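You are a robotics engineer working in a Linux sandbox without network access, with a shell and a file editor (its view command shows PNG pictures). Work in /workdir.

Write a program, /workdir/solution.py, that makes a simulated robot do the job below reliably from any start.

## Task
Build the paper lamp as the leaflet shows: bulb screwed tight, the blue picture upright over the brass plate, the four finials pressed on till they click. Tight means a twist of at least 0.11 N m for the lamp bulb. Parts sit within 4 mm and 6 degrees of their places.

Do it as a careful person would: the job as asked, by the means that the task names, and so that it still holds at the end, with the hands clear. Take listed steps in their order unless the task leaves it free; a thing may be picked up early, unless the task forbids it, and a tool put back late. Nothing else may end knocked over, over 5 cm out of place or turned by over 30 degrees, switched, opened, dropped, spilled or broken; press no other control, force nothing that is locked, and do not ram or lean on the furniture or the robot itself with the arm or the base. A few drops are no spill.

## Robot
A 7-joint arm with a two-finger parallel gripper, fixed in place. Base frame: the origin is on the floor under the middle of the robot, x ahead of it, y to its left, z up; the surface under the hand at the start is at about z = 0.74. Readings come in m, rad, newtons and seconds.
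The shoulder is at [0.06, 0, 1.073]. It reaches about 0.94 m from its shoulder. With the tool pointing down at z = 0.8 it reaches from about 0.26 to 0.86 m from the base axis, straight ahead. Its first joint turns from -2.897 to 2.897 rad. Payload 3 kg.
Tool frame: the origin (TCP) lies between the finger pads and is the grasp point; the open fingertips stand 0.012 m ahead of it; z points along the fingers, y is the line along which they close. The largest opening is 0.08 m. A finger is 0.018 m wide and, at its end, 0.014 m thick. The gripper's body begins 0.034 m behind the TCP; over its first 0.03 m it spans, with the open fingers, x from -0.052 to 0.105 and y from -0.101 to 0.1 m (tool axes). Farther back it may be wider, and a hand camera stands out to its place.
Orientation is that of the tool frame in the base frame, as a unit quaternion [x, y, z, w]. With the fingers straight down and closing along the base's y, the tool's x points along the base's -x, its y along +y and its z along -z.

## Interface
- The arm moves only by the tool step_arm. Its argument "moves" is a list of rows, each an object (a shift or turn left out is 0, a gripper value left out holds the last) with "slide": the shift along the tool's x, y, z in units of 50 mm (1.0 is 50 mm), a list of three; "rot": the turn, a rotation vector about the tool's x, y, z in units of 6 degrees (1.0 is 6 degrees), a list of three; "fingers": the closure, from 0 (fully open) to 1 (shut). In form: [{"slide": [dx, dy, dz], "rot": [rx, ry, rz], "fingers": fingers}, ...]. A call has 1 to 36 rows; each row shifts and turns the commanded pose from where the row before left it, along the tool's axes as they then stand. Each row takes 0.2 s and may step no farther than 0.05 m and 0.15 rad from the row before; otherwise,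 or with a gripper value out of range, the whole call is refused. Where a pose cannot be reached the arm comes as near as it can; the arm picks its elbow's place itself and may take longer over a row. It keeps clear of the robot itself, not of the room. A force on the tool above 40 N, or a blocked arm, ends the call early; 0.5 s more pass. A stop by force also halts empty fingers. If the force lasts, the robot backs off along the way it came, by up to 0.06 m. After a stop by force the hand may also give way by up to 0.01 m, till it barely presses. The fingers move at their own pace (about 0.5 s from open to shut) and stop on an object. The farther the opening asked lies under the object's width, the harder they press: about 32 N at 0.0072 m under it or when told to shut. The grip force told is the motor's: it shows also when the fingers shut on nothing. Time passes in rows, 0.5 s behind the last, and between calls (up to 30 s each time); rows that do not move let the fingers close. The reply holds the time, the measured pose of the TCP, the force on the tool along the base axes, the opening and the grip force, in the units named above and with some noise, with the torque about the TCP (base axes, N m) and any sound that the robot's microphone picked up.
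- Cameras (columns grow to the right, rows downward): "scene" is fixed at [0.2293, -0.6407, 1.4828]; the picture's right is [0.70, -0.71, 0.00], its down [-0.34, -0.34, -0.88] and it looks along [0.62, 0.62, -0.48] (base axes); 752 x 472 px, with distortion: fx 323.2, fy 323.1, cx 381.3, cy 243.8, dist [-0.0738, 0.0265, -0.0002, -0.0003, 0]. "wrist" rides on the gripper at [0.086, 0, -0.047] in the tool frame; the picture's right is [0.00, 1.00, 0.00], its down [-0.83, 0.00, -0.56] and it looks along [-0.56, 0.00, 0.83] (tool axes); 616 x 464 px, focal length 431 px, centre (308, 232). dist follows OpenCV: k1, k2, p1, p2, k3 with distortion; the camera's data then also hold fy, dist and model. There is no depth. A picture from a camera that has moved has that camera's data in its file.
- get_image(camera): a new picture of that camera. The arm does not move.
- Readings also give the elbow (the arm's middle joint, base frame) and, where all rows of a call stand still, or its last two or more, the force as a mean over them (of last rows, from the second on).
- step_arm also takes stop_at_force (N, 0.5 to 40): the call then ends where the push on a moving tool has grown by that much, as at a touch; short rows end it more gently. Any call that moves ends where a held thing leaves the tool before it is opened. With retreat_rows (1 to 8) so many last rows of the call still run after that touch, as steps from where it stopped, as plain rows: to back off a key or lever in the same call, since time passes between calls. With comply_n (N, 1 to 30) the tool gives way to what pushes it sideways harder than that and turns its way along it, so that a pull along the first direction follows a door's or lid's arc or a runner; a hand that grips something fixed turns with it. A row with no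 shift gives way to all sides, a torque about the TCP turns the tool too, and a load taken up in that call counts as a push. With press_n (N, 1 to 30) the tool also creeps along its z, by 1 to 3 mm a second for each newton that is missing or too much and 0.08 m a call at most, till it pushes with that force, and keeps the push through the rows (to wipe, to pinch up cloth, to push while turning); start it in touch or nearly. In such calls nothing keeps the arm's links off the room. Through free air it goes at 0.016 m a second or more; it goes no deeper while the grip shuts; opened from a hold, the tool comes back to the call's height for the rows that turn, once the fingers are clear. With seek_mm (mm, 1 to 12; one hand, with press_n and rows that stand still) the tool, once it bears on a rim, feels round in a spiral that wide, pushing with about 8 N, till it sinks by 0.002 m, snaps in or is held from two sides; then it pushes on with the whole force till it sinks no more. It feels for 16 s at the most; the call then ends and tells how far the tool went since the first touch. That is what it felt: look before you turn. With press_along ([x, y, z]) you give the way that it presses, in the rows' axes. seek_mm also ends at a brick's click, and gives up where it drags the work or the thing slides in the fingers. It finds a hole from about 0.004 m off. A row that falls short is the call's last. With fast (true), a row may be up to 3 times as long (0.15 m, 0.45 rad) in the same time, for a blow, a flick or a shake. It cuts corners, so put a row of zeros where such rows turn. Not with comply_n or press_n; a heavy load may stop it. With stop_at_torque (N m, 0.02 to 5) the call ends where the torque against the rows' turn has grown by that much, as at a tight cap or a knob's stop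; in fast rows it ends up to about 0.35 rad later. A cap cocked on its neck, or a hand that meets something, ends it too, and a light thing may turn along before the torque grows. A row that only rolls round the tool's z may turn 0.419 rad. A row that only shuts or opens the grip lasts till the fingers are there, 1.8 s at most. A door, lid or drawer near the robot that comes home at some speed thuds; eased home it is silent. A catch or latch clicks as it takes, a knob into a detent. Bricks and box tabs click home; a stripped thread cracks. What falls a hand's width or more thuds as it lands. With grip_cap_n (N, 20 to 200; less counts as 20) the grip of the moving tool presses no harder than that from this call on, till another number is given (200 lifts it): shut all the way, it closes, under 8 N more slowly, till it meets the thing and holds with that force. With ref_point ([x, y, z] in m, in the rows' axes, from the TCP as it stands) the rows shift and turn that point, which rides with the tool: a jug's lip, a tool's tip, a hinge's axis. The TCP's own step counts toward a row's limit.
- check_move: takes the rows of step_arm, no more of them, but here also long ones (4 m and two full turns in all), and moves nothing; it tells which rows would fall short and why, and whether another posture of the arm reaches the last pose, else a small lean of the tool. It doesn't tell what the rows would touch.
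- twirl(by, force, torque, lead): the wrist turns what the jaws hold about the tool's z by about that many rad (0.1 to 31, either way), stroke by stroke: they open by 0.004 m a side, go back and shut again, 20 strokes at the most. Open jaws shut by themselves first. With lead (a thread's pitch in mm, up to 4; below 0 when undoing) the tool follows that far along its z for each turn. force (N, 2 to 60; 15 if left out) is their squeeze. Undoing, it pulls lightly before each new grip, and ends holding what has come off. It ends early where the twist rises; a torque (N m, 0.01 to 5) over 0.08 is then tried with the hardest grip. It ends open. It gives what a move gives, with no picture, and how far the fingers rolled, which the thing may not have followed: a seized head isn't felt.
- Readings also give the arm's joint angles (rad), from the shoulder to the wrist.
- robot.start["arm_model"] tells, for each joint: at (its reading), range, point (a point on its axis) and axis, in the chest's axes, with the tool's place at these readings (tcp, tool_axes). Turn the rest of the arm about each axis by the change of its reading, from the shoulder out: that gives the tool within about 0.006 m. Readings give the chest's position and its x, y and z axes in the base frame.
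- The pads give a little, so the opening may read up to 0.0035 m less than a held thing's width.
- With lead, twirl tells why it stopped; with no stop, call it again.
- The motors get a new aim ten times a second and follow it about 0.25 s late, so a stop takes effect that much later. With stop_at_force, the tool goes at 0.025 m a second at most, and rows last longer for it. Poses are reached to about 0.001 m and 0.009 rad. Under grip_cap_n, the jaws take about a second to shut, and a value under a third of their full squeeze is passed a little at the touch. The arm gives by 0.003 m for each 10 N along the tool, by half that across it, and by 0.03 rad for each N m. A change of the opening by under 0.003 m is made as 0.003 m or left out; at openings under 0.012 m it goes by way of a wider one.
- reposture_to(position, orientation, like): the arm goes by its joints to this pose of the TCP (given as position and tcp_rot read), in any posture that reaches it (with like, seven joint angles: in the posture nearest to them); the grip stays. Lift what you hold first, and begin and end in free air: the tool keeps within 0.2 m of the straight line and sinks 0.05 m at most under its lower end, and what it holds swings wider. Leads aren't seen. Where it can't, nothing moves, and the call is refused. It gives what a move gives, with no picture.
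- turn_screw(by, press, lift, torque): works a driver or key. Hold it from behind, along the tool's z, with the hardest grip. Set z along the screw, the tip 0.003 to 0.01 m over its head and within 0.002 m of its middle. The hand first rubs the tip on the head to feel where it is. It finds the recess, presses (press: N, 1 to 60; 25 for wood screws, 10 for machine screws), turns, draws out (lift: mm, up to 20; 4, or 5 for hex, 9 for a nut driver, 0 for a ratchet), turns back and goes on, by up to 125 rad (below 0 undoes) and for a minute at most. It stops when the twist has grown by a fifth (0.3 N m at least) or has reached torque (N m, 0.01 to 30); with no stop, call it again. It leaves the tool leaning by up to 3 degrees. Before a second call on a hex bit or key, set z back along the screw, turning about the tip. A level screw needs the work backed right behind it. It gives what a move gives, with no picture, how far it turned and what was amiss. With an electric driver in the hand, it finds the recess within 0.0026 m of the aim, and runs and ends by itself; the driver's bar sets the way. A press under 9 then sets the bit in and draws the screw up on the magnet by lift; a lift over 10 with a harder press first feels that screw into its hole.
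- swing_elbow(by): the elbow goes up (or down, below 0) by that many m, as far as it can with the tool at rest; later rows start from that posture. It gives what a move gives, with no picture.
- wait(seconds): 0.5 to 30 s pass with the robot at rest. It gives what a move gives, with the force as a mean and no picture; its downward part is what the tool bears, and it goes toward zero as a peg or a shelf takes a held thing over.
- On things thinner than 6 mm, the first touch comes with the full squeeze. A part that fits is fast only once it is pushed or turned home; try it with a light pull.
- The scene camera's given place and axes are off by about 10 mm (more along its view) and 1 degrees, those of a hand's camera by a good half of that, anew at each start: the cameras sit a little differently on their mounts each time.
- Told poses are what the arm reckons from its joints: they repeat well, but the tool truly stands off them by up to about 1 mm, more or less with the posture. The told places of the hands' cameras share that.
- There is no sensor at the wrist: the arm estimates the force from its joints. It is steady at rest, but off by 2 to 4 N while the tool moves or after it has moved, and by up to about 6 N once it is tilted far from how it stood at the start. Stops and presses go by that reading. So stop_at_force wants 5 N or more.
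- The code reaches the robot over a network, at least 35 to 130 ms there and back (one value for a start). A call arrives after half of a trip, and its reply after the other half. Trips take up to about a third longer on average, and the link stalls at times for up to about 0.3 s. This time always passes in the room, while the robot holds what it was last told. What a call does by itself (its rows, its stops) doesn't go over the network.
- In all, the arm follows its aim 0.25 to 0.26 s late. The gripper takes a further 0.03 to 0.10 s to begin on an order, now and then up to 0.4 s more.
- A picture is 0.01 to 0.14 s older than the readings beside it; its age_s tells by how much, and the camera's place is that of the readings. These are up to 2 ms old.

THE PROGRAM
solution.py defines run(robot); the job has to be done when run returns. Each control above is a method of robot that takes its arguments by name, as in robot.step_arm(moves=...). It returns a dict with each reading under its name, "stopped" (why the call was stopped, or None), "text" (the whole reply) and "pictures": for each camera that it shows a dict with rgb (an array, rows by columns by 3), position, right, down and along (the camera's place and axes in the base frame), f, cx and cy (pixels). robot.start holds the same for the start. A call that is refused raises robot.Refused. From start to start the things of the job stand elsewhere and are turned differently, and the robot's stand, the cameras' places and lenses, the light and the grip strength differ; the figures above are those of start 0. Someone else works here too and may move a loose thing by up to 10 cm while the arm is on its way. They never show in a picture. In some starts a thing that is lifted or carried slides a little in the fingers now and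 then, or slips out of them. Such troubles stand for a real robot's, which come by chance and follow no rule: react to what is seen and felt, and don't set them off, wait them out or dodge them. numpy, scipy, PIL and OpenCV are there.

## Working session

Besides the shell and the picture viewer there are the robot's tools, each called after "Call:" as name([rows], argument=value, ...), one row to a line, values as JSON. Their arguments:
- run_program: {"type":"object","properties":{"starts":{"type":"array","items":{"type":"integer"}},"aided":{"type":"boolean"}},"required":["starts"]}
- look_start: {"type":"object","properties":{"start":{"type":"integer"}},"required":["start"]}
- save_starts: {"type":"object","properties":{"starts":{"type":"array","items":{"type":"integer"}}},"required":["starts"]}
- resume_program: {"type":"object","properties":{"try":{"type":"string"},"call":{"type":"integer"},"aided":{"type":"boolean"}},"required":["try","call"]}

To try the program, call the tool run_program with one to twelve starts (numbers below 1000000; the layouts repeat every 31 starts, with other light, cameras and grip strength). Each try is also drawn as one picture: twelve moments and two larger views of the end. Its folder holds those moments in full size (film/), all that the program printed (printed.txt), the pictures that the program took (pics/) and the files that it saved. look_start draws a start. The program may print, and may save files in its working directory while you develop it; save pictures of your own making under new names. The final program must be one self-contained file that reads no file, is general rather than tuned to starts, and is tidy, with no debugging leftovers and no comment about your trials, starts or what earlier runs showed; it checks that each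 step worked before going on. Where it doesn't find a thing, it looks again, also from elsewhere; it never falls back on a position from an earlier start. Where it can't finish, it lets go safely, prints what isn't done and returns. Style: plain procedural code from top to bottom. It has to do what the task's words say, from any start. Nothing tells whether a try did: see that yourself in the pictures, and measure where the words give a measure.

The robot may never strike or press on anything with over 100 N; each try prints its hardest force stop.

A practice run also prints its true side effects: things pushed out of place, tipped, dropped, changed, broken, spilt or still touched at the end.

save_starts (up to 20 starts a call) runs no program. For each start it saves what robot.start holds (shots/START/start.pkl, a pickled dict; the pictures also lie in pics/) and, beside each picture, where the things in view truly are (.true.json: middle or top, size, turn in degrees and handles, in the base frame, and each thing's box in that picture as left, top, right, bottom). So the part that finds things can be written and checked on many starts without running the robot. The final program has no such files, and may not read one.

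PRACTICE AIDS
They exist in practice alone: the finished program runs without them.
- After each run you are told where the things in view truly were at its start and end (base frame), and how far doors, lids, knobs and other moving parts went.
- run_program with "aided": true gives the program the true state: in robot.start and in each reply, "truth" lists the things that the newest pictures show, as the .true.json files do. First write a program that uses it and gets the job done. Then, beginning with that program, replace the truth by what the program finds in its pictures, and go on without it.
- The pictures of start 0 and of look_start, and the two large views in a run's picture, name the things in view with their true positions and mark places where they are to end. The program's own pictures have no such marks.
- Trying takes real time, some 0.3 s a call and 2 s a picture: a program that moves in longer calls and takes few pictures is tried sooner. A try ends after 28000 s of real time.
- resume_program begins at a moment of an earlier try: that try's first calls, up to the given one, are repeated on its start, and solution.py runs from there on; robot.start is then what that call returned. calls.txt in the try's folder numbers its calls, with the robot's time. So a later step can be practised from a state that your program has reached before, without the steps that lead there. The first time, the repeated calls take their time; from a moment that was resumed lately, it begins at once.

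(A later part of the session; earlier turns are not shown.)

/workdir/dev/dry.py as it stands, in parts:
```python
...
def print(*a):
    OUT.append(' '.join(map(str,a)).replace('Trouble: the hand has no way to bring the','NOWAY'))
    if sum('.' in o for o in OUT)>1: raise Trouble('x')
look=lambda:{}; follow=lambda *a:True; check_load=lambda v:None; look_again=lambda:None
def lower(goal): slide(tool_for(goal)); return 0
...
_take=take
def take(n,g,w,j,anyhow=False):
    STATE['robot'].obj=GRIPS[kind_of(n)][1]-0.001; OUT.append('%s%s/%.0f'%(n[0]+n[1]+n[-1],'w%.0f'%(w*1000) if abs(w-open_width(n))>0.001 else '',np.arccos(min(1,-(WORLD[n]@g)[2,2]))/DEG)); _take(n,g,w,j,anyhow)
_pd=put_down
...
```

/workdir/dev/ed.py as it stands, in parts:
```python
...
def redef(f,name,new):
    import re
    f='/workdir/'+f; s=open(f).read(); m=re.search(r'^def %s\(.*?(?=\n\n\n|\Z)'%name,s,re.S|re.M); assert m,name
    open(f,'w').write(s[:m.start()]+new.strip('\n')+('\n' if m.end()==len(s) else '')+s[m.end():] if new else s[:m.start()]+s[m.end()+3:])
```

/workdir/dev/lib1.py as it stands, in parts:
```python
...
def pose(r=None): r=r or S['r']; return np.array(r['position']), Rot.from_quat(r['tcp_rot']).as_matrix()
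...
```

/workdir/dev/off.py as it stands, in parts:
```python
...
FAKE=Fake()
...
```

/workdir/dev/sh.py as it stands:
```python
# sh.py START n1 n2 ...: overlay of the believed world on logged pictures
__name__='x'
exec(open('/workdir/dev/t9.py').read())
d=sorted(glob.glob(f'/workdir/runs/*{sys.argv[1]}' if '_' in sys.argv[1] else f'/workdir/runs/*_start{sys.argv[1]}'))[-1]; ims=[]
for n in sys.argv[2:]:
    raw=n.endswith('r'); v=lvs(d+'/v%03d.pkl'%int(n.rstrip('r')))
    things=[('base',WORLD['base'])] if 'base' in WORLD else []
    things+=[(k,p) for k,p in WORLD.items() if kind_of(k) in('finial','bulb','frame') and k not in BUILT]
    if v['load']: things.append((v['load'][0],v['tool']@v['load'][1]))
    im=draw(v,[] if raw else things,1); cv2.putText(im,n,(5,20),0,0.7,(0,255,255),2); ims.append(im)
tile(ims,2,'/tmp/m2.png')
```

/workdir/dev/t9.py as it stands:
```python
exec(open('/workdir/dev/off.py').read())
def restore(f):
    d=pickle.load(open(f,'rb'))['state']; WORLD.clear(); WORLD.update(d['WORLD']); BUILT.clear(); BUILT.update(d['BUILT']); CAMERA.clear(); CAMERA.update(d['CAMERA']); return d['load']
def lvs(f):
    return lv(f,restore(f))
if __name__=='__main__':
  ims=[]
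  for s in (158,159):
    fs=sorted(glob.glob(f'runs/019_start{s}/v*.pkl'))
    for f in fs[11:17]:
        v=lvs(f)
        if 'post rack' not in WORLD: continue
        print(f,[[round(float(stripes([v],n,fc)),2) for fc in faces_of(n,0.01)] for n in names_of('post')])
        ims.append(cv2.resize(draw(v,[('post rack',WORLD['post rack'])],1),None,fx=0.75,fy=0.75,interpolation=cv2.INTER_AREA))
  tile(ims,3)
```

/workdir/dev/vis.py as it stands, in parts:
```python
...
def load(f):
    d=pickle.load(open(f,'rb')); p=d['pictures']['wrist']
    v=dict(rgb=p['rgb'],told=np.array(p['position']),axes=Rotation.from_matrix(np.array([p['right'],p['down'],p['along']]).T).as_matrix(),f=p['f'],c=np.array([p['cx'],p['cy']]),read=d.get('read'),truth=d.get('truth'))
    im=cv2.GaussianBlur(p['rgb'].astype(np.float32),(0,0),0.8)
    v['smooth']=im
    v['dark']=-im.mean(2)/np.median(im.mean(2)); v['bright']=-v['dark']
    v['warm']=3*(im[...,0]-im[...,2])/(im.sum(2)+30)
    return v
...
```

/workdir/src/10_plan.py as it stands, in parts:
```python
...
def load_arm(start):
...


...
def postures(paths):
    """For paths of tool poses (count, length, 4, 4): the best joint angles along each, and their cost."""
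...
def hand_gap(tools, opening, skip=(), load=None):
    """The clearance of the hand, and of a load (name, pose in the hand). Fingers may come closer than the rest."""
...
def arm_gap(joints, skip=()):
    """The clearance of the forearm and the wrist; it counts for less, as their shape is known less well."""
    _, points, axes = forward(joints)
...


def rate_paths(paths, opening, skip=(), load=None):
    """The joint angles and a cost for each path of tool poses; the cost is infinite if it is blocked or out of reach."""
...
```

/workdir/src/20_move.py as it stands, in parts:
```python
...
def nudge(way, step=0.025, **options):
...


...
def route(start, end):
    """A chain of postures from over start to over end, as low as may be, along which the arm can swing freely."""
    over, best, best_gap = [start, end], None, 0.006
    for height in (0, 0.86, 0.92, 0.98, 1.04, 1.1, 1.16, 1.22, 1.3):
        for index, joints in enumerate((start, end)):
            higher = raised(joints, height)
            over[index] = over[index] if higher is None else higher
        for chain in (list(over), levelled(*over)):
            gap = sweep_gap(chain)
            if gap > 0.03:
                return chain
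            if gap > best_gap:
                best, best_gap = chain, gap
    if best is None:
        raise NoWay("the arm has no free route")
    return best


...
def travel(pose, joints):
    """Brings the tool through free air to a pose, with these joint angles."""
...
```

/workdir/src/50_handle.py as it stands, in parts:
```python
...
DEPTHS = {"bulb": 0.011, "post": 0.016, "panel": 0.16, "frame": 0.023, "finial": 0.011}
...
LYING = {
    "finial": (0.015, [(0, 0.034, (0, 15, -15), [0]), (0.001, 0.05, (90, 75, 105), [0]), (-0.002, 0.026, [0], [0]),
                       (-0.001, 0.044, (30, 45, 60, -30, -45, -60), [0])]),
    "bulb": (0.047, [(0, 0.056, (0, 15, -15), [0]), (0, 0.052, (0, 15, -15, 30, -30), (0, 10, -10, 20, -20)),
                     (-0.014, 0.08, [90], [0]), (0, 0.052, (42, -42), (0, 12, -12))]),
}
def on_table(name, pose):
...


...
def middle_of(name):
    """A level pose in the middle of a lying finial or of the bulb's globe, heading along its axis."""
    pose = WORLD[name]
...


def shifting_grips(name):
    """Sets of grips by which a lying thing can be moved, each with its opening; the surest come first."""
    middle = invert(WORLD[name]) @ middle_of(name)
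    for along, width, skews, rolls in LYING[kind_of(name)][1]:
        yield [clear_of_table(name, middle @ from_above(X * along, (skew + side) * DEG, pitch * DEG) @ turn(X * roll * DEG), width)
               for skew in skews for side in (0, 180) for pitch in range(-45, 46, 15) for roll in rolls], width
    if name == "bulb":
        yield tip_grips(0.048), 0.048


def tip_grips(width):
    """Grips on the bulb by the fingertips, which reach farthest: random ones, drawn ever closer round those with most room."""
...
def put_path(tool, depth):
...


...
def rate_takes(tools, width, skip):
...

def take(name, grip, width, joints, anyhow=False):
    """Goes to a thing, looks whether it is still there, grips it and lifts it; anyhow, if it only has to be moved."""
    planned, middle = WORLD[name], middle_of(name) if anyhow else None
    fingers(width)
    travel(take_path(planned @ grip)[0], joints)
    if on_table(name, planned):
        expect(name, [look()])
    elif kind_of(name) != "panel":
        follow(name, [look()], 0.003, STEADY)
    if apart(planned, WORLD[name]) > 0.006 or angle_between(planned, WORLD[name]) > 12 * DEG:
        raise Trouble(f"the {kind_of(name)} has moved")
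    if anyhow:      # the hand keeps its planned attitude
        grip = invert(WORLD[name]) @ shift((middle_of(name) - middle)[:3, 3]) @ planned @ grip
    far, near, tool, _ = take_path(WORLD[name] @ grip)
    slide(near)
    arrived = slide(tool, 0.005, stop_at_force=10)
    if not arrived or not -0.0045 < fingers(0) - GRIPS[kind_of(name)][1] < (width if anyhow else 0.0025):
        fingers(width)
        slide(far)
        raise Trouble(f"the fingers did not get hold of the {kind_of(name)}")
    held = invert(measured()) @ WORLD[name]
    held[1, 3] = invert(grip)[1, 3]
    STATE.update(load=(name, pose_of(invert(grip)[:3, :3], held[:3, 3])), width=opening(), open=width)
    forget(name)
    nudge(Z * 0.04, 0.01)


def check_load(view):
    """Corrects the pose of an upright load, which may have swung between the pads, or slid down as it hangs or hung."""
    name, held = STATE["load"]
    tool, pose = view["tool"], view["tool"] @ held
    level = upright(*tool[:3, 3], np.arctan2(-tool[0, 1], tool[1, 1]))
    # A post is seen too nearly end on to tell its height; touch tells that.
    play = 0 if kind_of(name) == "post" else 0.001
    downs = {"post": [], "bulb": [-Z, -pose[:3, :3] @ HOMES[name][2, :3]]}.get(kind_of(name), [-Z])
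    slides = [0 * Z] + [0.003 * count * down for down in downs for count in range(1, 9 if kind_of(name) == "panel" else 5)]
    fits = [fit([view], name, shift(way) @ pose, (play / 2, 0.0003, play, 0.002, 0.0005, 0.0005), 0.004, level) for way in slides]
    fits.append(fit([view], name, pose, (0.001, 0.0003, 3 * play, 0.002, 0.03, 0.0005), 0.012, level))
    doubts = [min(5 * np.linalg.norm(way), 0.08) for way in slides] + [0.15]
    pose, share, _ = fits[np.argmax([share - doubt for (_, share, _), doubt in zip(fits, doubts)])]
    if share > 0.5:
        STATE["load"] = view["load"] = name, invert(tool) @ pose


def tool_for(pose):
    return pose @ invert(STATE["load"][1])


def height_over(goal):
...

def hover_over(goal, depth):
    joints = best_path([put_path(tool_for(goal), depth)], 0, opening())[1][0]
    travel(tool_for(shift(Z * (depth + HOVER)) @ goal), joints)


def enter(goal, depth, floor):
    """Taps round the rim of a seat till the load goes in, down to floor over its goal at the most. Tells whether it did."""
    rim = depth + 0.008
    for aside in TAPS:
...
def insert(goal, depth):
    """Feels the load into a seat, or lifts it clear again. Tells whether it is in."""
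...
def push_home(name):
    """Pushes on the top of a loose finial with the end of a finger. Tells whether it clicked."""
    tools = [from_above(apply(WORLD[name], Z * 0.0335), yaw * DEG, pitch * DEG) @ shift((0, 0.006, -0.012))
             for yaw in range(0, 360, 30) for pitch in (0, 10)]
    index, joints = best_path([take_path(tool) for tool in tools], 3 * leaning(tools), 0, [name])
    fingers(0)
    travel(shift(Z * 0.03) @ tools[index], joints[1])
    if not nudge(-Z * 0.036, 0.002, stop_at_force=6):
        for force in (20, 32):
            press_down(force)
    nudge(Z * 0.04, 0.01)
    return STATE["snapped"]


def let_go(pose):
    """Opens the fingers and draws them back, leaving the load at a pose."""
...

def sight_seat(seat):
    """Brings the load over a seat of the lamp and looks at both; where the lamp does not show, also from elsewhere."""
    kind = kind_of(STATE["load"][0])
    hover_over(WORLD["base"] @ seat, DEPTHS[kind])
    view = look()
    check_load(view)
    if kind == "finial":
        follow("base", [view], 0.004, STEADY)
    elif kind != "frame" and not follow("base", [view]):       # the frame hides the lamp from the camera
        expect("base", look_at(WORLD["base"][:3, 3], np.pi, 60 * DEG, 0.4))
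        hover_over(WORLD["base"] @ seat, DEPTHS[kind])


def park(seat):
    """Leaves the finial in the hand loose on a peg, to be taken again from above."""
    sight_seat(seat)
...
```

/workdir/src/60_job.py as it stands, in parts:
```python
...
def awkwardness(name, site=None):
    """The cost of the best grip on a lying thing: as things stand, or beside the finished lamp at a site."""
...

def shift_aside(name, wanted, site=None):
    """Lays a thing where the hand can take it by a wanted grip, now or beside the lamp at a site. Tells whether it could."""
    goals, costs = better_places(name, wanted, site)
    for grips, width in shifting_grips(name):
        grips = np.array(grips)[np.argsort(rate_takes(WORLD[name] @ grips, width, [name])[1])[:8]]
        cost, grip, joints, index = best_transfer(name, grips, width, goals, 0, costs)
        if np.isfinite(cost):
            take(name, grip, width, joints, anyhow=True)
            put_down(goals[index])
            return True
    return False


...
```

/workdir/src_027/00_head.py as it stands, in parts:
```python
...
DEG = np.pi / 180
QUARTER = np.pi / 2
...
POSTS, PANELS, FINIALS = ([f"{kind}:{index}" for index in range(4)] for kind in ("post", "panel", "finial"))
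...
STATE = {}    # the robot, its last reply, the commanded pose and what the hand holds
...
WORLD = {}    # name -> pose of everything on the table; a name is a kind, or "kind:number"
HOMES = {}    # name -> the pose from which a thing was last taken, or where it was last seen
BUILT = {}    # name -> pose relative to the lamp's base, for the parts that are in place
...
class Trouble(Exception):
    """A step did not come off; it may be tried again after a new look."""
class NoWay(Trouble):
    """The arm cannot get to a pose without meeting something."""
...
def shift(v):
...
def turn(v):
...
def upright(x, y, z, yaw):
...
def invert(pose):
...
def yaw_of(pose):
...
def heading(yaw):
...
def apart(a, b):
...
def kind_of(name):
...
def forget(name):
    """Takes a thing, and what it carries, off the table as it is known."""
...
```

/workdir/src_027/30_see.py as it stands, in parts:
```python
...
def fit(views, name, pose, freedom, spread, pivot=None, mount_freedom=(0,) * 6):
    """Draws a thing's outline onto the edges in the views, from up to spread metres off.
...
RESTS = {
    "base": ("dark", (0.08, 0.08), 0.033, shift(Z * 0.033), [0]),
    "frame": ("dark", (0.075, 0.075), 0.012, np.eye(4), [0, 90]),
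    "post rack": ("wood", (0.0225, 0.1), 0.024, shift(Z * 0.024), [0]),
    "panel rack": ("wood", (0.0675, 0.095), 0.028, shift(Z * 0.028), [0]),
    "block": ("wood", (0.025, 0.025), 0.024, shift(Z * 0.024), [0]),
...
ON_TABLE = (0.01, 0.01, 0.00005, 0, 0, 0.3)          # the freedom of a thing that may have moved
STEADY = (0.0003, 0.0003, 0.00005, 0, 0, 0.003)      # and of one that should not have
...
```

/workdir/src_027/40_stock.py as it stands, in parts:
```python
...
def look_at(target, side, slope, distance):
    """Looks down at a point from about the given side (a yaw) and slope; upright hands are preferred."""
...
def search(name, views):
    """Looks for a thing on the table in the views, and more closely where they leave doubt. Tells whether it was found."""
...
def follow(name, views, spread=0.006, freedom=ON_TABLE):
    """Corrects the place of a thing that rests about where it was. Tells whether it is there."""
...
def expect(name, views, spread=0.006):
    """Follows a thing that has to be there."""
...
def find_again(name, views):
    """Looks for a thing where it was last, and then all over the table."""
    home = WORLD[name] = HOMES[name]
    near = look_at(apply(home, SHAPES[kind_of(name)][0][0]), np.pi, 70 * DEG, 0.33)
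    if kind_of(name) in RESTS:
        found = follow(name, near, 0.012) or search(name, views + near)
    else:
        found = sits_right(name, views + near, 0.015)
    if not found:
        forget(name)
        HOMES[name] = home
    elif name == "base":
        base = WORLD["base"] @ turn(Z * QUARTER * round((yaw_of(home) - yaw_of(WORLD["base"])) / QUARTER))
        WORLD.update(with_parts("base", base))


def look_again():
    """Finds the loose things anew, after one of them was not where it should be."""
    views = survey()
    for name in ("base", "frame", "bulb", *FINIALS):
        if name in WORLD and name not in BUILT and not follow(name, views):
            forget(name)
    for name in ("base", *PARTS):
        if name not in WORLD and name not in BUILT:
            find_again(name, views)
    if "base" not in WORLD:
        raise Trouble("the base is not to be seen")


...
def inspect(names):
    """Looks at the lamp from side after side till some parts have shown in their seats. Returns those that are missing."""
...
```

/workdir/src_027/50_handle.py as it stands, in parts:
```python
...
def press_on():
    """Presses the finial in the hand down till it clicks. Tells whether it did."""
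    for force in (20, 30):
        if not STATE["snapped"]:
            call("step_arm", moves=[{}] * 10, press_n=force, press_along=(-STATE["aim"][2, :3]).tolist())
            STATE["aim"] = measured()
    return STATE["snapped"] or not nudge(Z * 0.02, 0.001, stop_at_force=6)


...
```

View /tmp/m2.png

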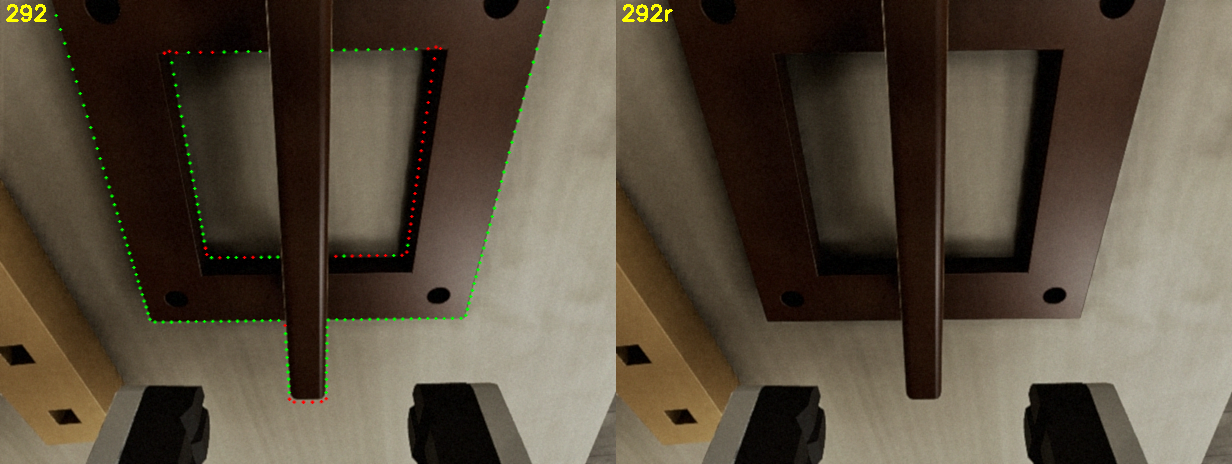

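```bash
cd /workdir && for s in 024_start186 025_start223 025_start219; do echo $s; head -4 runs/$s/printed.txt | cut -c1-110; grep -B4 "post slipped\|panel slipped" runs/$s/log.txt | cut -c1-140; done; cat dev/slip.py | head -30; cat dev/gw.py | head -20
```

```text
024_start186
287 Trouble: the post slipped out of the fingers.
788 Trouble: the finial slipped out of the fingers.
929 Not seen in place: ['panel:0']
 280.8   #124 step {'stop_at_force': 10} [700.3 264.2 919.2] F [-0. -1.  0.] g 36.4 
 282.9   #125 step  [700.4 264.2 919. ] F [-0. -0.  0.] g 19.4 
 284.1   #126 step  [700.5 264.7 958.6] F [-1.  0. -1.] g 6.8 
 285.6   #127 step  [700.5 264.7 958.8] F [-1. -0.  0.] g 36.0 
 286.6 PRINT Trouble: the post slipped out of the fingers.
025_start223
432 Trouble: the post slipped out of the fingers.
930 The lamp is built.
 426.0   #194 step {'stop_at_force': 10} [750.2 365.3 918.8] F [-0. -1. -1.] g 35.7 
 428.0   #195 step  [750.2 365.4 918.9] F [-0. -0. -1.] g 19.7 
 429.0   #196 step  [750.2 365.4 959.2] F [ 0. -2. -0.] g 0.0 ['stopped in row 5: the held thing left the tool; the commanded pose is now t'
 430.7   #197 step  [750.1 365.4 959.1] F [-0. -1. -1.] g 36.0 
 431.7 PRINT Trouble: the post slipped out of the fingers.
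025_start219
53 Trouble: the panel rack is not to be seen.
552 Trouble: the panel slipped out of the fingers.
629 Trouble: a part is not to be seen.
674 Trouble: the fingers did not get hold of the panel.
 545.2   #279 step  [ 714.8 -270.   938. ] F [ 2. -0. -2.] g 4.0 
 546.8   #280 step  [ 714.5 -270.2 1159.7] F [-1.  1. -2.] g 4.0 
 549.2   #281 repo  [ 643.6  -41.2 1167.8] F [-1.  3.  1.] g 0.0 ['heard: thud', 'stopped: the held thing left the tool; the commanded pose 
 551.3   #282 step  [ 644.3  -44.9 1166.9] F [-0. -0. -1.] g 30.0 
 552.3 PRINT Trouble: the panel slipped out of the fingers.
exec(open('/workdir/dev/off.py').read())
np.set_printoptions(precision=1)
KIND={'paper lamp base':'base','lamp post':'post','white lattice panel':'panel','blue picture panel':'panel','lamp top frame':'frame','lamp bulb':'bulb','brass finial':'finial'}
MID={'base':-0.006,'post':0.0835,'panel':0.079,'frame':0.029,'bulb':0.033,'finial':0.016}
first=True
for d in sorted(glob.glob(sys.argv[1])):
    out=[];last=None
    for f in sorted(glob.glob(d+'/v*.pkl')):
        r=pickle.load(open(f,'rb')); ld=r['state']['load']
        if not ld: last=None; continue
        T=r['truth']; T=T['things'] if isinstance(T,dict) else T; k=kind_of(ld[0]); T=[t for t in T if KIND.get(t['name'])==k]
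        
        if not T: continue
        tool=camera_pose(r['pictures']['wrist'])@invert(r['state']['CAMERA']['mount'])
        if last is None or nm!=ld[0]: nm=ld[0]; last=ld[1]; out.append('| '+ld[0][:2]); ref=None
        m=apply(tool@last,Z*MID[k]); t=min(T,key=lambda t:np.linalg.norm(m-t['centre']))
        e=(apply(invert(tool),t['centre'])-apply(last,Z*MID[k]))*1000
        out.append('%.0f,%.0f,%.0f'%tuple(e) if np.abs(e).max()>2 else '.')
    print(d[-3:],' '.join(out).replace('-0,','0,'))
import glob,re,sys,collections
for d in sorted(glob.glob(sys.argv[1])):
    L=open(d+'/log.txt').read().split('\n'); name=None; seq=[]
    out=[]
    for l in L:
        m=re.search(r'TAKE (\w+)',l)
        if m:
            if name: out.append((name,seq))
            name=m.group(1); seq=[]; continue
        m=re.search(r'\] g ([\d.]+)',l)
        if m and name: seq.append((float(m.group(1)),l.split()[0],l))
    out.append((name,seq))
    W={'base':32,'bulb':38,'post':20,'panel':5,'frame':14,'finial':18}
    for n,s in out:
        if n is None: continue
        i=next((i for i in range(1,len(s)) if s[i][0]<s[i-1][0]-5 and i>2),None)
        if i is None: continue
        g0=s[i][0]; gs=[]
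        for g,t,l in s[i:]:
            if g>g0+5: break
```

```bash
cd /workdir && python3 dev/sh.py 327 107 139; cat dev/t22.py; cat dev/off.py | head -20
```

```text
__name__='x'
exec(open('/workdir/dev/dry.py').read())
s=int(sys.argv[1])
def lay_ready(names,seats):
    g=tip_grips(0.048); T=WORLD['bulb']@g
    j,c=postures(T[:,None])
    builtins.print('hand',hand_gap(T,0.048,['bulb'])[:3],'arm',arm_gap(j[:,0],['bulb'])[:3],c[:3],j[0,0], leaning(T[:1])/DEG, WORLD['base'][:3,3])
    P=np.array(take_path(T[0])); builtins.print(gaps(*boxes_of(finger_shape(0.048)+HAND,P),['bulb']))
    jj,cc=postures(P[None]); builtins.print(jj,cc,arm_gap(jj[0],['bulb']))
    builtins.print(rate_takes(T,0.048,['bulb'])[1][:10])
    sys.exit()
dry(s)
# offline harness: exec the sources, replay pickled pictures
import glob,pickle,time,sys
for f in sorted(glob.glob('/workdir/src/*.py')): exec(compile(open(f).read(),f,'exec'))
np.set_printoptions(precision=4, suppress=True, linewidth=200)
class Fake:
    def get_image(s,camera): return s.d
    def wait(s,seconds): return s.d['read']
FAKE=Fake()
_s=pickle.load(open('/workdir/shots/0/start.pkl','rb')); STATE['reply']=_s; MOUNT=invert(measured())@camera_pose(_s['pictures']['wrist']); load_arm(_s)
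def lv(f,load=None):
    FAKE.d=pickle.load(open(f,'rb')); CAMERA.setdefault('mount',MOUNT); STATE.update(robot=FAKE,reply=FAKE.d['read'],load=load,width=0,snapped=False,attempt=0); v=look(); v['rgb']=FAKE.d['pictures']['wrist']['rgb']; return v
def draw(v,things,sc=2,crop=None):
    im=cv2.resize(np.ascontiguousarray(v['rgb'][:,:,::-1]),None,fx=sc,fy=sc,interpolation=cv2.INTER_CUBIC)
    for n,p in things:
        P,N,C,L=outline(v,with_parts(n,p))
        if not len(P): continue
        px=project(v,P); o,s=find_edges(v,px,N,C,2.5)
        for q,a,b in zip(px,o,s): cv2.circle(im,tuple(int(a) for a in np.round(((q+0.5)*sc-0.5)*4)),4,(0,255,0) if b*ramp(abs(a),2,1)>0.5 else (0,0,255),-1,cv2.LINE_AA,2)
    if crop is not None:
        c=(project(v,crop[0])*sc).astype(int); h=crop[1]; im=cv2.copyMakeBorder(im,h,h,h,h,0); c=np.clip(c,0,np.array(im.shape[1::-1])-2*h); im=im[c[1]:c[1]+2*h,c[0]:c[0]+2*h]
```

View /tmp/m2.png

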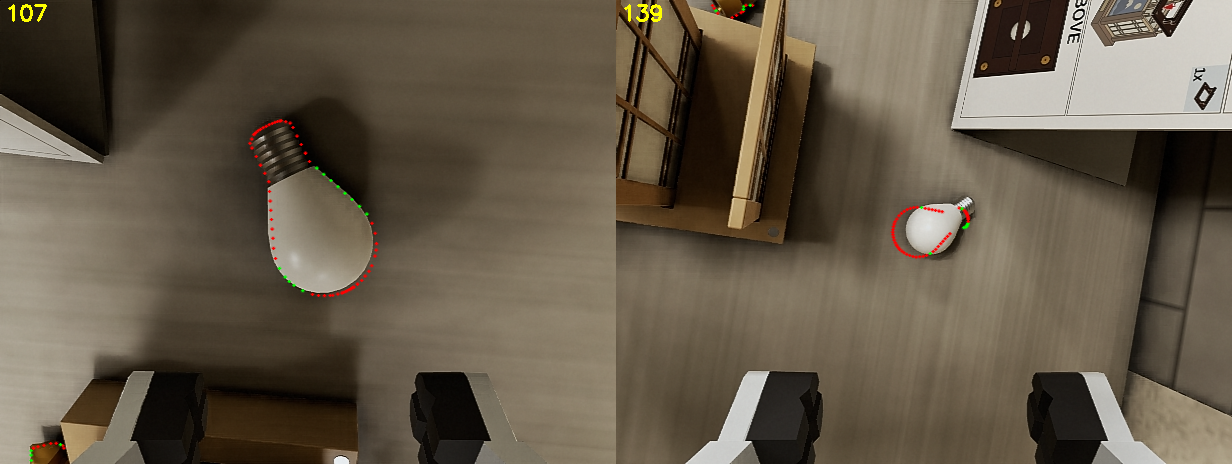

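```bash
cd /workdir && cat > dev/t24.py <<'E'
__name__='x'
exec(open('/workdir/dev/t9.py').read())
np.set_printoptions(precision=3)
d=sys.argv[1]; S=pickle.load(open(f'runs/{d}/stock.pk','rb')); load_arm(S['start']); restore(f'runs/{d}/v{sys.argv[2]}.pkl'); STATE.update(attempt=0,load=None,ground=S['ground'])
B=WORLD['bulb']; print('globe',middle_of('bulb')[:3,3], yaw_of(middle_of('bulb'))/DEG)
def regular():
    out=[]
    g=shifting_grips('bulb')
    for k in range(4):
        grips,w=next(g); out.append(rate_takes(WORLD['bulb']@grips,w,['bulb'])[1].min())
    return min(out)
g=tip_grips(0.048); T=B@g; j,c=postures(T[:,None])
print('hand',hand_gap(T,0.048,['bulb'])[:2],'arm',arm_gap(j[:,0],['bulb'])[:2],j[0,0],T[0][:3,2],T[0][:3,1])
for dy in (0.04,0,-0.04,-0.08,-0.12):
    row=[]
    for dx in (0,-0.02,-0.04,-0.06):
        way=np.array([dx,dy,0]); WORLD['bulb']=shift(way)@B
        drag=rate_paths([[shift(way*p)@t for p in (0,0.5,1)] for t in T[:10]],0.048,['bulb'])[1].min()
        row.append('%5.1f/%4.1f'%(regular(),drag))
    print(dy,*row)
E
python3 dev/t24.py 029_start327 107; grep -n "TAKE bulb" -A3 runs/029_start331/log.txt | cut -c1-120 | head -12
```

```text
globe [ 0.879 -0.165  0.759] -148.77008442045312
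hand [0.03  0.031] arm [0.005 0.005] [-0.256  1.387  0.062  0.631  0.134  0.967 -3.445] [ 0.195  0.126 -0.973] [-0.001 -0.992 -0.128]
0.04   inf/ 1.4   inf/ 1.5   0.9/ inf   inf/ inf
0   inf/ 1.3   inf/ 1.4   1.2/ inf   inf/ inf
-0.04   inf/ inf   inf/ 1.4   1.1/ 1.5   0.9/ inf
-0.08   1.8/ inf   1.6/ inf   1.0/ 1.4   0.8/ inf
-0.12   1.7/ inf   1.3/ inf   1.0/ 1.4   0.6/ 1.4
90: 160.2 TAKE bulb at [ 954.59 -166.43  746.83] lean 38 skew 43 w 48
91- 160.2   #80 step  [ 702.7   -7.2 1048.6] F [ 2. -1. -1.] g 47.8 
92- 168.9   #81 repo  [ 913.4 -180.4  919.6] F [-1.  0.  2.] g 47.8 
93- 173.6   #82 step  [ 912.9 -180.8  841. ] F [-1.  0.  2.] g 47.8 
--
111: 197.4 TAKE bulb at [580.15  97.22 746.83] lean 0 skew 0 w 56
112- 197.4   #98 step  [591.5 171.9 817.4] F [ 0. -1.  0.] g 55.9 
113- 199.1   #99 repo  [560.3 137.7 829.2] F [0. 1. 0.] g 55.9 
114- 204.3   #101 picture
```

```bash
cd /workdir && cat > dev/t25.py <<'E'
__name__='x'
exec(open('/workdir/dev/t9.py').read())
np.set_printoptions(precision=1)
fs=[f for f in sorted(glob.glob('runs/029_start331/v*.pkl')) if int(f[-7:-4])>=508]
for f in fs:
    v=lvs(f)
    if 'finial:0' not in WORLD or v['tool'][2,3]>1.208: continue
    home=WORLD['finial:0']; out=[]
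    for aside in [0*Z]+[0.012*heading(a*45*DEG) for a in range(8)]:
        p,s,l=fit([v],'finial:0',shift(aside)@home,ON_TABLE,0.006,shift(home[:3,3]+aside)); out.append((round(s,2),int(l),(p[:2,3]-(0.687,0.051))*1000))
    print(f[-7:-4],sorted(out,key=lambda o:-o[0])[:3])
    print('   built:',[round(fit([v],n,WORLD[n],ON_TABLE,0.006,shift(WORLD[n][:3,3]))[1],2) for n in FINIALS[1:]])
v=lvs('runs/029_start331/v485.pkl'); name,held=v['load']; HOMES.update(FAKE.d['state']['HOMES']); tool=v['tool']; pose=tool@held
level = upright(*tool[:3, 3], np.arctan2(-tool[0, 1], tool[1, 1])); down=-pose[:3, :3] @ HOMES[name][2, :3]
for s in (0.003,0.006,0.009,0.012):
    p,sh,l=fit([v], name, shift(s*down) @ pose, (0.0005, 0.0003, 0.001, 0.002, 0.0005, 0.0005), 0.004, level); print(s,round(sh,2),(p-pose)[:3,3]*1000)
E
python3 dev/t25.py
```

```text
529 [(np.float64(0.46), 59, array([-2.2,  4.5])), (np.float64(0.45), 57, array([-2.1,  4.6])), (np.float64(0.43), 53, array([-0.4,  4.5]))]
   built: [np.float64(0.48), np.float64(0.35), np.float64(0.5)]
553 [(np.float64(0.62), 79, array([ 3.6, -0.9])), (np.float64(0.46), 58, array([-1.8,  3.7])), (np.float64(0.45), 58, array([-3.7,  2.1]))]
   built: [np.float64(0.49), np.float64(0.35), np.float64(0.52)]
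577 [(np.float64(0.62), 79, array([ 3.6, -0.7])), (np.float64(0.43), 56, array([-6.4,  2.7])), (np.float64(0.42), 53, array([-2.2,  4.6]))]
   built: [np.float64(0.47), np.float64(0.52), np.float64(0.55)]
580 [(np.float64(0.21), 22, array([-170.6, -630. ])), (np.float64(0.21), 23, array([-178.2, -629.9])), (np.float64(0.2), 22, array([-157.6, -629.8]))]
   built: [np.float64(0.0), np.float64(0.0), np.float64(0.0)]
583 [(np.float64(0.2), 21, array([-168.7, -630.1])), (np.float64(0.2), 22, array([-186.5, -630. ])), (np.float64(0.19), 21, array([-156.4, -630.1]))]
   built: [np.float64(0.0), np.float64(0.0), np.float64(0.0)]
586 [(np.float64(0.23), 25, array([-164.4, -631.5])), (np.float64(0.21), 23, array([-160.1, -631.5])), (np.float64(0.21), 23, array([-160.2, -631.5]))]
   built: [np.float64(0.0), np.float64(0.0), np.float64(0.0)]
611 [(np.float64(0.43), 55, array([-0.8,  5. ])), (np.float64(0.42), 54, array([-1.3,  4.9])), (np.float64(0.41), 52, array([-1.6,  5. ]))]
   built: [np.float64(0.44), np.float64(0.52), np.float64(0.53)]
635 [(np.float64(0.61), 77, array([ 3.5, -1. ])), (np.float64(0.48), 61, array([-1.9,  3.7])), (np.float64(0.36), 49, array([-7.3,  2.6]))]
   built: [np.float64(0.49), np.float64(0.49), np.float64(0.53)]
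0.003 0.62 [ 0.7 -3.7  2. ]
0.006 0.73 [ 1.  -6.  -0.1]
0.009 0.45 [ 1.5 -9.1  0.5]
0.012 0.64 [  2.  -11.4  -1.3]
```

```bash
cd /workdir && cat > dev/t26.py <<'E'
# finials standing on the frame: share with and without a finial there
__name__='x'
exec(open('/workdir/dev/t9.py').read())
import re
np.set_printoptions(precision=1)
for d in sorted(glob.glob('runs/029_start3[13]*')):
    L=open(d+'/log.txt').read().split('\n'); idx=[i for i,l in enumerate(L) if 'sits frame' in l]
    if len(idx)<2: continue
    def pic(i): return d+'/v%03d.pkl'%int(re.search(r'#(\d+) picture',[l for l in L[:i] if 'picture' in l and '#' in l][-1]).group(1))
    ends=sorted({pic(i) for i,l in enumerate(L) if 'sits' in l and i>=idx[-1]})
    out=[]
    for fs in ([pic(idx[0])],ends):
        vs=[lvs(f) for f in fs]; row=[]
        for k in range(4):
            home=WORLD['base']@shift(Z*0.172)@turn(Z*k*QUARTER)@shift((-0.06,-0.06,0))
            n=min(FINIALS,key=lambda n:apart(WORLD[n],home))
            p,s,l=max((fit(vs,n,shift(a)@home,ON_TABLE,0.006) for a in [0*Z]+[0.012*heading(a*45*DEG) for a in range(8)]),key=lambda r:r[1])
            row.append('%.2f/%2.0f'%(s,apart(p,home)*1000))
        out.append('%d: '%len(vs)+' '.join(row))
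    print(d[-3:],' | '.join(out))
E
python3 dev/t26.py
```

```text
310 1: 0.50/18 0.38/17 0.22/ 5 0.22/12 | 3: 0.52/ 1 0.57/ 1 0.48/ 1 0.47/ 0
311 1: 0.39/ 8 0.28/13 0.45/18 0.53/ 8 | 2: 0.41/ 1 0.42/13 0.57/ 0 0.43/ 9
312 1: 0.46/17 0.28/14 0.26/ 5 0.25/20 | 3: 0.50/ 0 0.49/ 1 0.45/ 0 0.55/ 0
313 1: 0.28/ 5 0.27/ 6 0.57/21 0.37/ 7 | 2: 0.46/ 0 0.41/ 8 0.56/ 0 0.53/ 1
314 1: 0.31/17 0.26/11 0.48/19 0.41/15 | 4: 0.54/ 0 0.52/ 0 0.63/ 0 0.54/ 0
315 1: 0.49/16 0.41/15 0.30/15 0.38/16 | 4: 0.62/ 0 0.62/ 1 0.49/ 0 0.53/ 1
316 1: 0.22/17 0.29/14 0.53/19 0.50/19 | 2: 0.45/ 0 0.50/ 0 0.64/ 0 0.58/ 0
317 1: 0.27/14 0.24/13 0.43/13 0.35/14 | 3: 0.47/ 1 0.43/ 0 0.48/ 0 0.57/ 0
332 1: 0.38/ 9 0.21/ 9 0.23/11 0.50/11 | 2: 0.46/ 0 0.45/ 0 0.61/ 1 0.55/ 1
333 1: 0.32/18 0.20/11 0.26/13 0.33/12 | 3: 0.56/ 1 0.49/ 1 0.50/ 1 0.60/ 0
```

```bash
cd /workdir && cat > /tmp/e2.py <<'E'
import sys; sys.path.insert(0,'/workdir/dev'); from ed import *
H='src/50_handle.py'; J='src/60_job.py'; S='src/40_stock.py'
sub(H,'for force in (20, 32):','for force in (20, 30):')
# slides of a load that lay
redef(H,'check_load','''
def check_load(view):
    """Corrects the pose of an upright load, which may have swung between the pads, or slid down as it hangs or hung.

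    Tells whether the view shows how the load sits.
    """
    name, held = STATE["load"]
    tool, pose, kind = view["tool"], view["tool"] @ held, kind_of(name)
    level = upright(*tool[:3, 3], np.arctan2(-tool[0, 1], tool[1, 1]))
    # A post is seen too nearly end on to tell its height; touch tells that.
    play, steps = (0, 0) if kind == "post" else (0.001, 8 if kind == "panel" else 4)
    downs = [-Z, -pose[:3, :3] @ HOMES[name][2, :3]] if kind in LYING else [-Z]
    slides = [0 * Z] + [0.003 * (step + 1) * down for down in downs for step in range(steps)]
    fits = [fit([view], name, shift(way) @ pose, (play / 2, 0.0003, play, 0.002, 0.0005, 0.0005), 0.004, level) for way in slides]
    fits.append(fit([view], name, pose, (0.001, 0.0003, 3 * play, 0.002, 0.03, 0.0005), 0.012, level))
    doubts = [min(5 * np.linalg.norm(way), 0.08) for way in slides] + [0.15]
    pose, share, _ = fits[np.argmax([share - doubt for (_, share, _), doubt in zip(fits, doubts)])]
    if share > 0.5:
        STATE["load"] = view["load"] = name, invert(tool) @ pose
    return share > 0.5
''')
redef(H,'sight_seat','''
def sight_seat(seat):
    """Brings the load over a seat of the lamp and looks at both; where the lamp does not show, also from elsewhere."""
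    name = STATE["load"][0]
    kind = kind_of(name)
    hover_over(WORLD["base"] @ seat, DEPTHS[kind])
    view = look()
    if not check_load(view) and kind == "finial" and on_table(name, HOMES[name]) and STATE["attempt"] < 3:
        raise Trouble("the finial has shifted in the fingers")
    if kind == "finial":
        follow("base", [view], 0.004, STEADY)
    elif kind != "frame" and not follow("base", [view]):       # the frame hides the lamp from the camera
        expect("base", look_at(WORLD["base"][:3, 3], np.pi, 60 * DEG, 0.4))
        hover_over(WORLD["base"] @ seat, DEPTHS[kind])
''')
redef(H,'hover_over','''
def hover_over(goal, depth):
    path = put_path(tool_for(goal), depth)
    joints, cost = postures(np.array([path]))
    if np.isinf(cost[0]):
        raise NoWay("the arm does not reach")
    travel(path[0], joints[0, 0])
''')
# short swings need less room
sub('src/20_move.py','''    over, best, best_gap = [start, end], None, 0.006
''','''    over, best, best_gap = [start, end], None, 0.006
    wanted_gap = min(0.008 + 0.04 * np.abs(end - start).max(), 0.03)
''')
sub('src/20_move.py','if gap > 0.03:','if gap > wanted_gap:')
# dragging the far bulb
sub(H,'''    if name == "bulb":
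        yield tip_grips(0.048), 0.048
''','')
sub(H,'''def take(name, grip, width, joints, anyhow=False):
    """Goes to a thing, looks whether it is still there, grips it and lifts it; anyhow, if it only has to be moved."""''','''def take(name, grip, width, joints, anyhow=False, away=Z * 0.04):
    """Goes to a thing, looks whether it is still there, grips it and draws it away; anyhow, if it only has to be moved."""''')
sub(H,'''    forget(name)
    nudge(Z * 0.04, 0.01)''','''    forget(name)
    nudge(away, 0.01)''')
sub(J,'''def shift_aside(name, wanted, site=None):
    """Lays a thing where the hand can take it by a wanted grip, now or beside the lamp at a site. Tells whether it could."""
''','''def drag_bulb(width=0.048):
    """Draws the bulb over the table by the fingertips, to where the hand has room for a sure grip."""
    pose, grips = WORLD["bulb"], tip_grips(width)
    joints, costs = rate_takes(pose @ grips, width, ["bulb"])
    grip, before = grips[costs.argmin()], joints[costs.argmin(), 0]
    ways = [shift(size * heading(yaw * DEG)) for size in (0.03, 0.06, 0.09, 0.12) for yaw in range(0, 360, 20)]
    paths = [[shift(way[:3, 3] * part) @ pose @ grip for part in np.linspace(0, 1, 6)] for way in ways]
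    costs = costs.min() + rate_paths(paths, width, ["bulb", "table"], ("bulb", invert(grip)))[1]
    for index in np.flatnonzero(np.isfinite(costs)):
        WORLD["bulb"] = ways[index] @ pose
        costs[index] += min(awkwardness("bulb"), 3) + 10 * np.linalg.norm(WORLD["bulb"][:2, 3])
    WORLD["bulb"], way = pose, ways[costs.argmin()]
    if np.isinf(costs.min()):
        raise Trouble("the hand cannot get at the bulb")
    take("bulb", grip, width, before, anyhow=True, away=way[:3, 3])
    let_go(way @ HOMES["bulb"])
    expect("bulb", [look()], 0.012)


def shift_aside(name, wanted, site=None):
    """Lays a thing where the hand can take it by a wanted grip, now or beside the lamp at a site. Tells whether it could."""
    if name == "bulb" and np.isinf(awkwardness(name)):
        drag_bulb()
''')
# things that were on the lamp
sub(S,'''    if kind_of(name) in RESTS:
        found = follow(name, near, 0.012) or search(name, views + near)
    else:''','''    if kind_of(name) in RESTS:
        found = (follow(name, near, 0.012) if on_table(name, home) else not inspect([name])) or search(name, views + near)
    else:''')
sub(S,'''and name not in BUILT and not follow(name, views):''','''and name not in BUILT and not (on_table(name, WORLD[name]) and follow(name, views)):''')
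E
python3 /tmp/e2.py && sed -i 's/check_load=lambda v:None/check_load=lambda v:True/; s/^def take(n,g,w,j,anyhow=False):/def take(n,g,w,j,**k):/; s/_take(n,g,w,j,anyhow)/_take(n,g,w,j,**k)/' dev/dry.py && ls dev/stock | head -40 | tr '\n' ' '; cp runs/029_start327/stock.pk dev/stock/17.pk; cp runs/029_start331/stock.pk dev/stock/21.pk; export OMP_NUM_THREADS=1 OPENBLAS_NUM_THREADS=1; (python3 dev/dry.py 17 & python3 dev/dry.py 21; wait)
```

```text
0.pk 1.pk 10.pk 11.pk 12.pk 13.pk 14.pk 15.pk 16.pk 17.pk 18.pk 19.pk 2.pk 20.pk 21.pk 22.pk 23.pk 24.pk 25.pk 26.pk 27.pk 28.pk 29.pk 3.pk 30.pk 4.pk 5.pk 6.pk 7.pk 8.pk 9.pk 21 ok 51s fi1/15 ->254 bae/0 ->109 bubw48/39 bubw52/36 ->423 bub/0 po2/30 po3/30 fi3/0 park fi3/0 fi1/0 fi2/0 fi0/0
17 ok 62s fi0/0 ->176 fi2/15 ->371 bae/0 ->67 bubw48/12 bub/45 ->503 bub/0 po1/30 po0/30 fi3/0 park fi3/0 fi2/30 fi0/0 fi1w44/15 ->491 fi1/0
```

```bash
cd /workdir && python3 - <<'E'
import sys; sys.path.insert(0,'/workdir/dev'); from ed import *
sub('src/60_job.py','for part in np.linspace(0, 1, 6)] for way in ways]','for part in np.linspace(0.2, 1, 5)] for way in ways]')
E
cat src/*.py dev/log.py > solution.py && python3 -c "import ast;ast.parse(open('solution.py').read())"
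```

```text
(no output)
```

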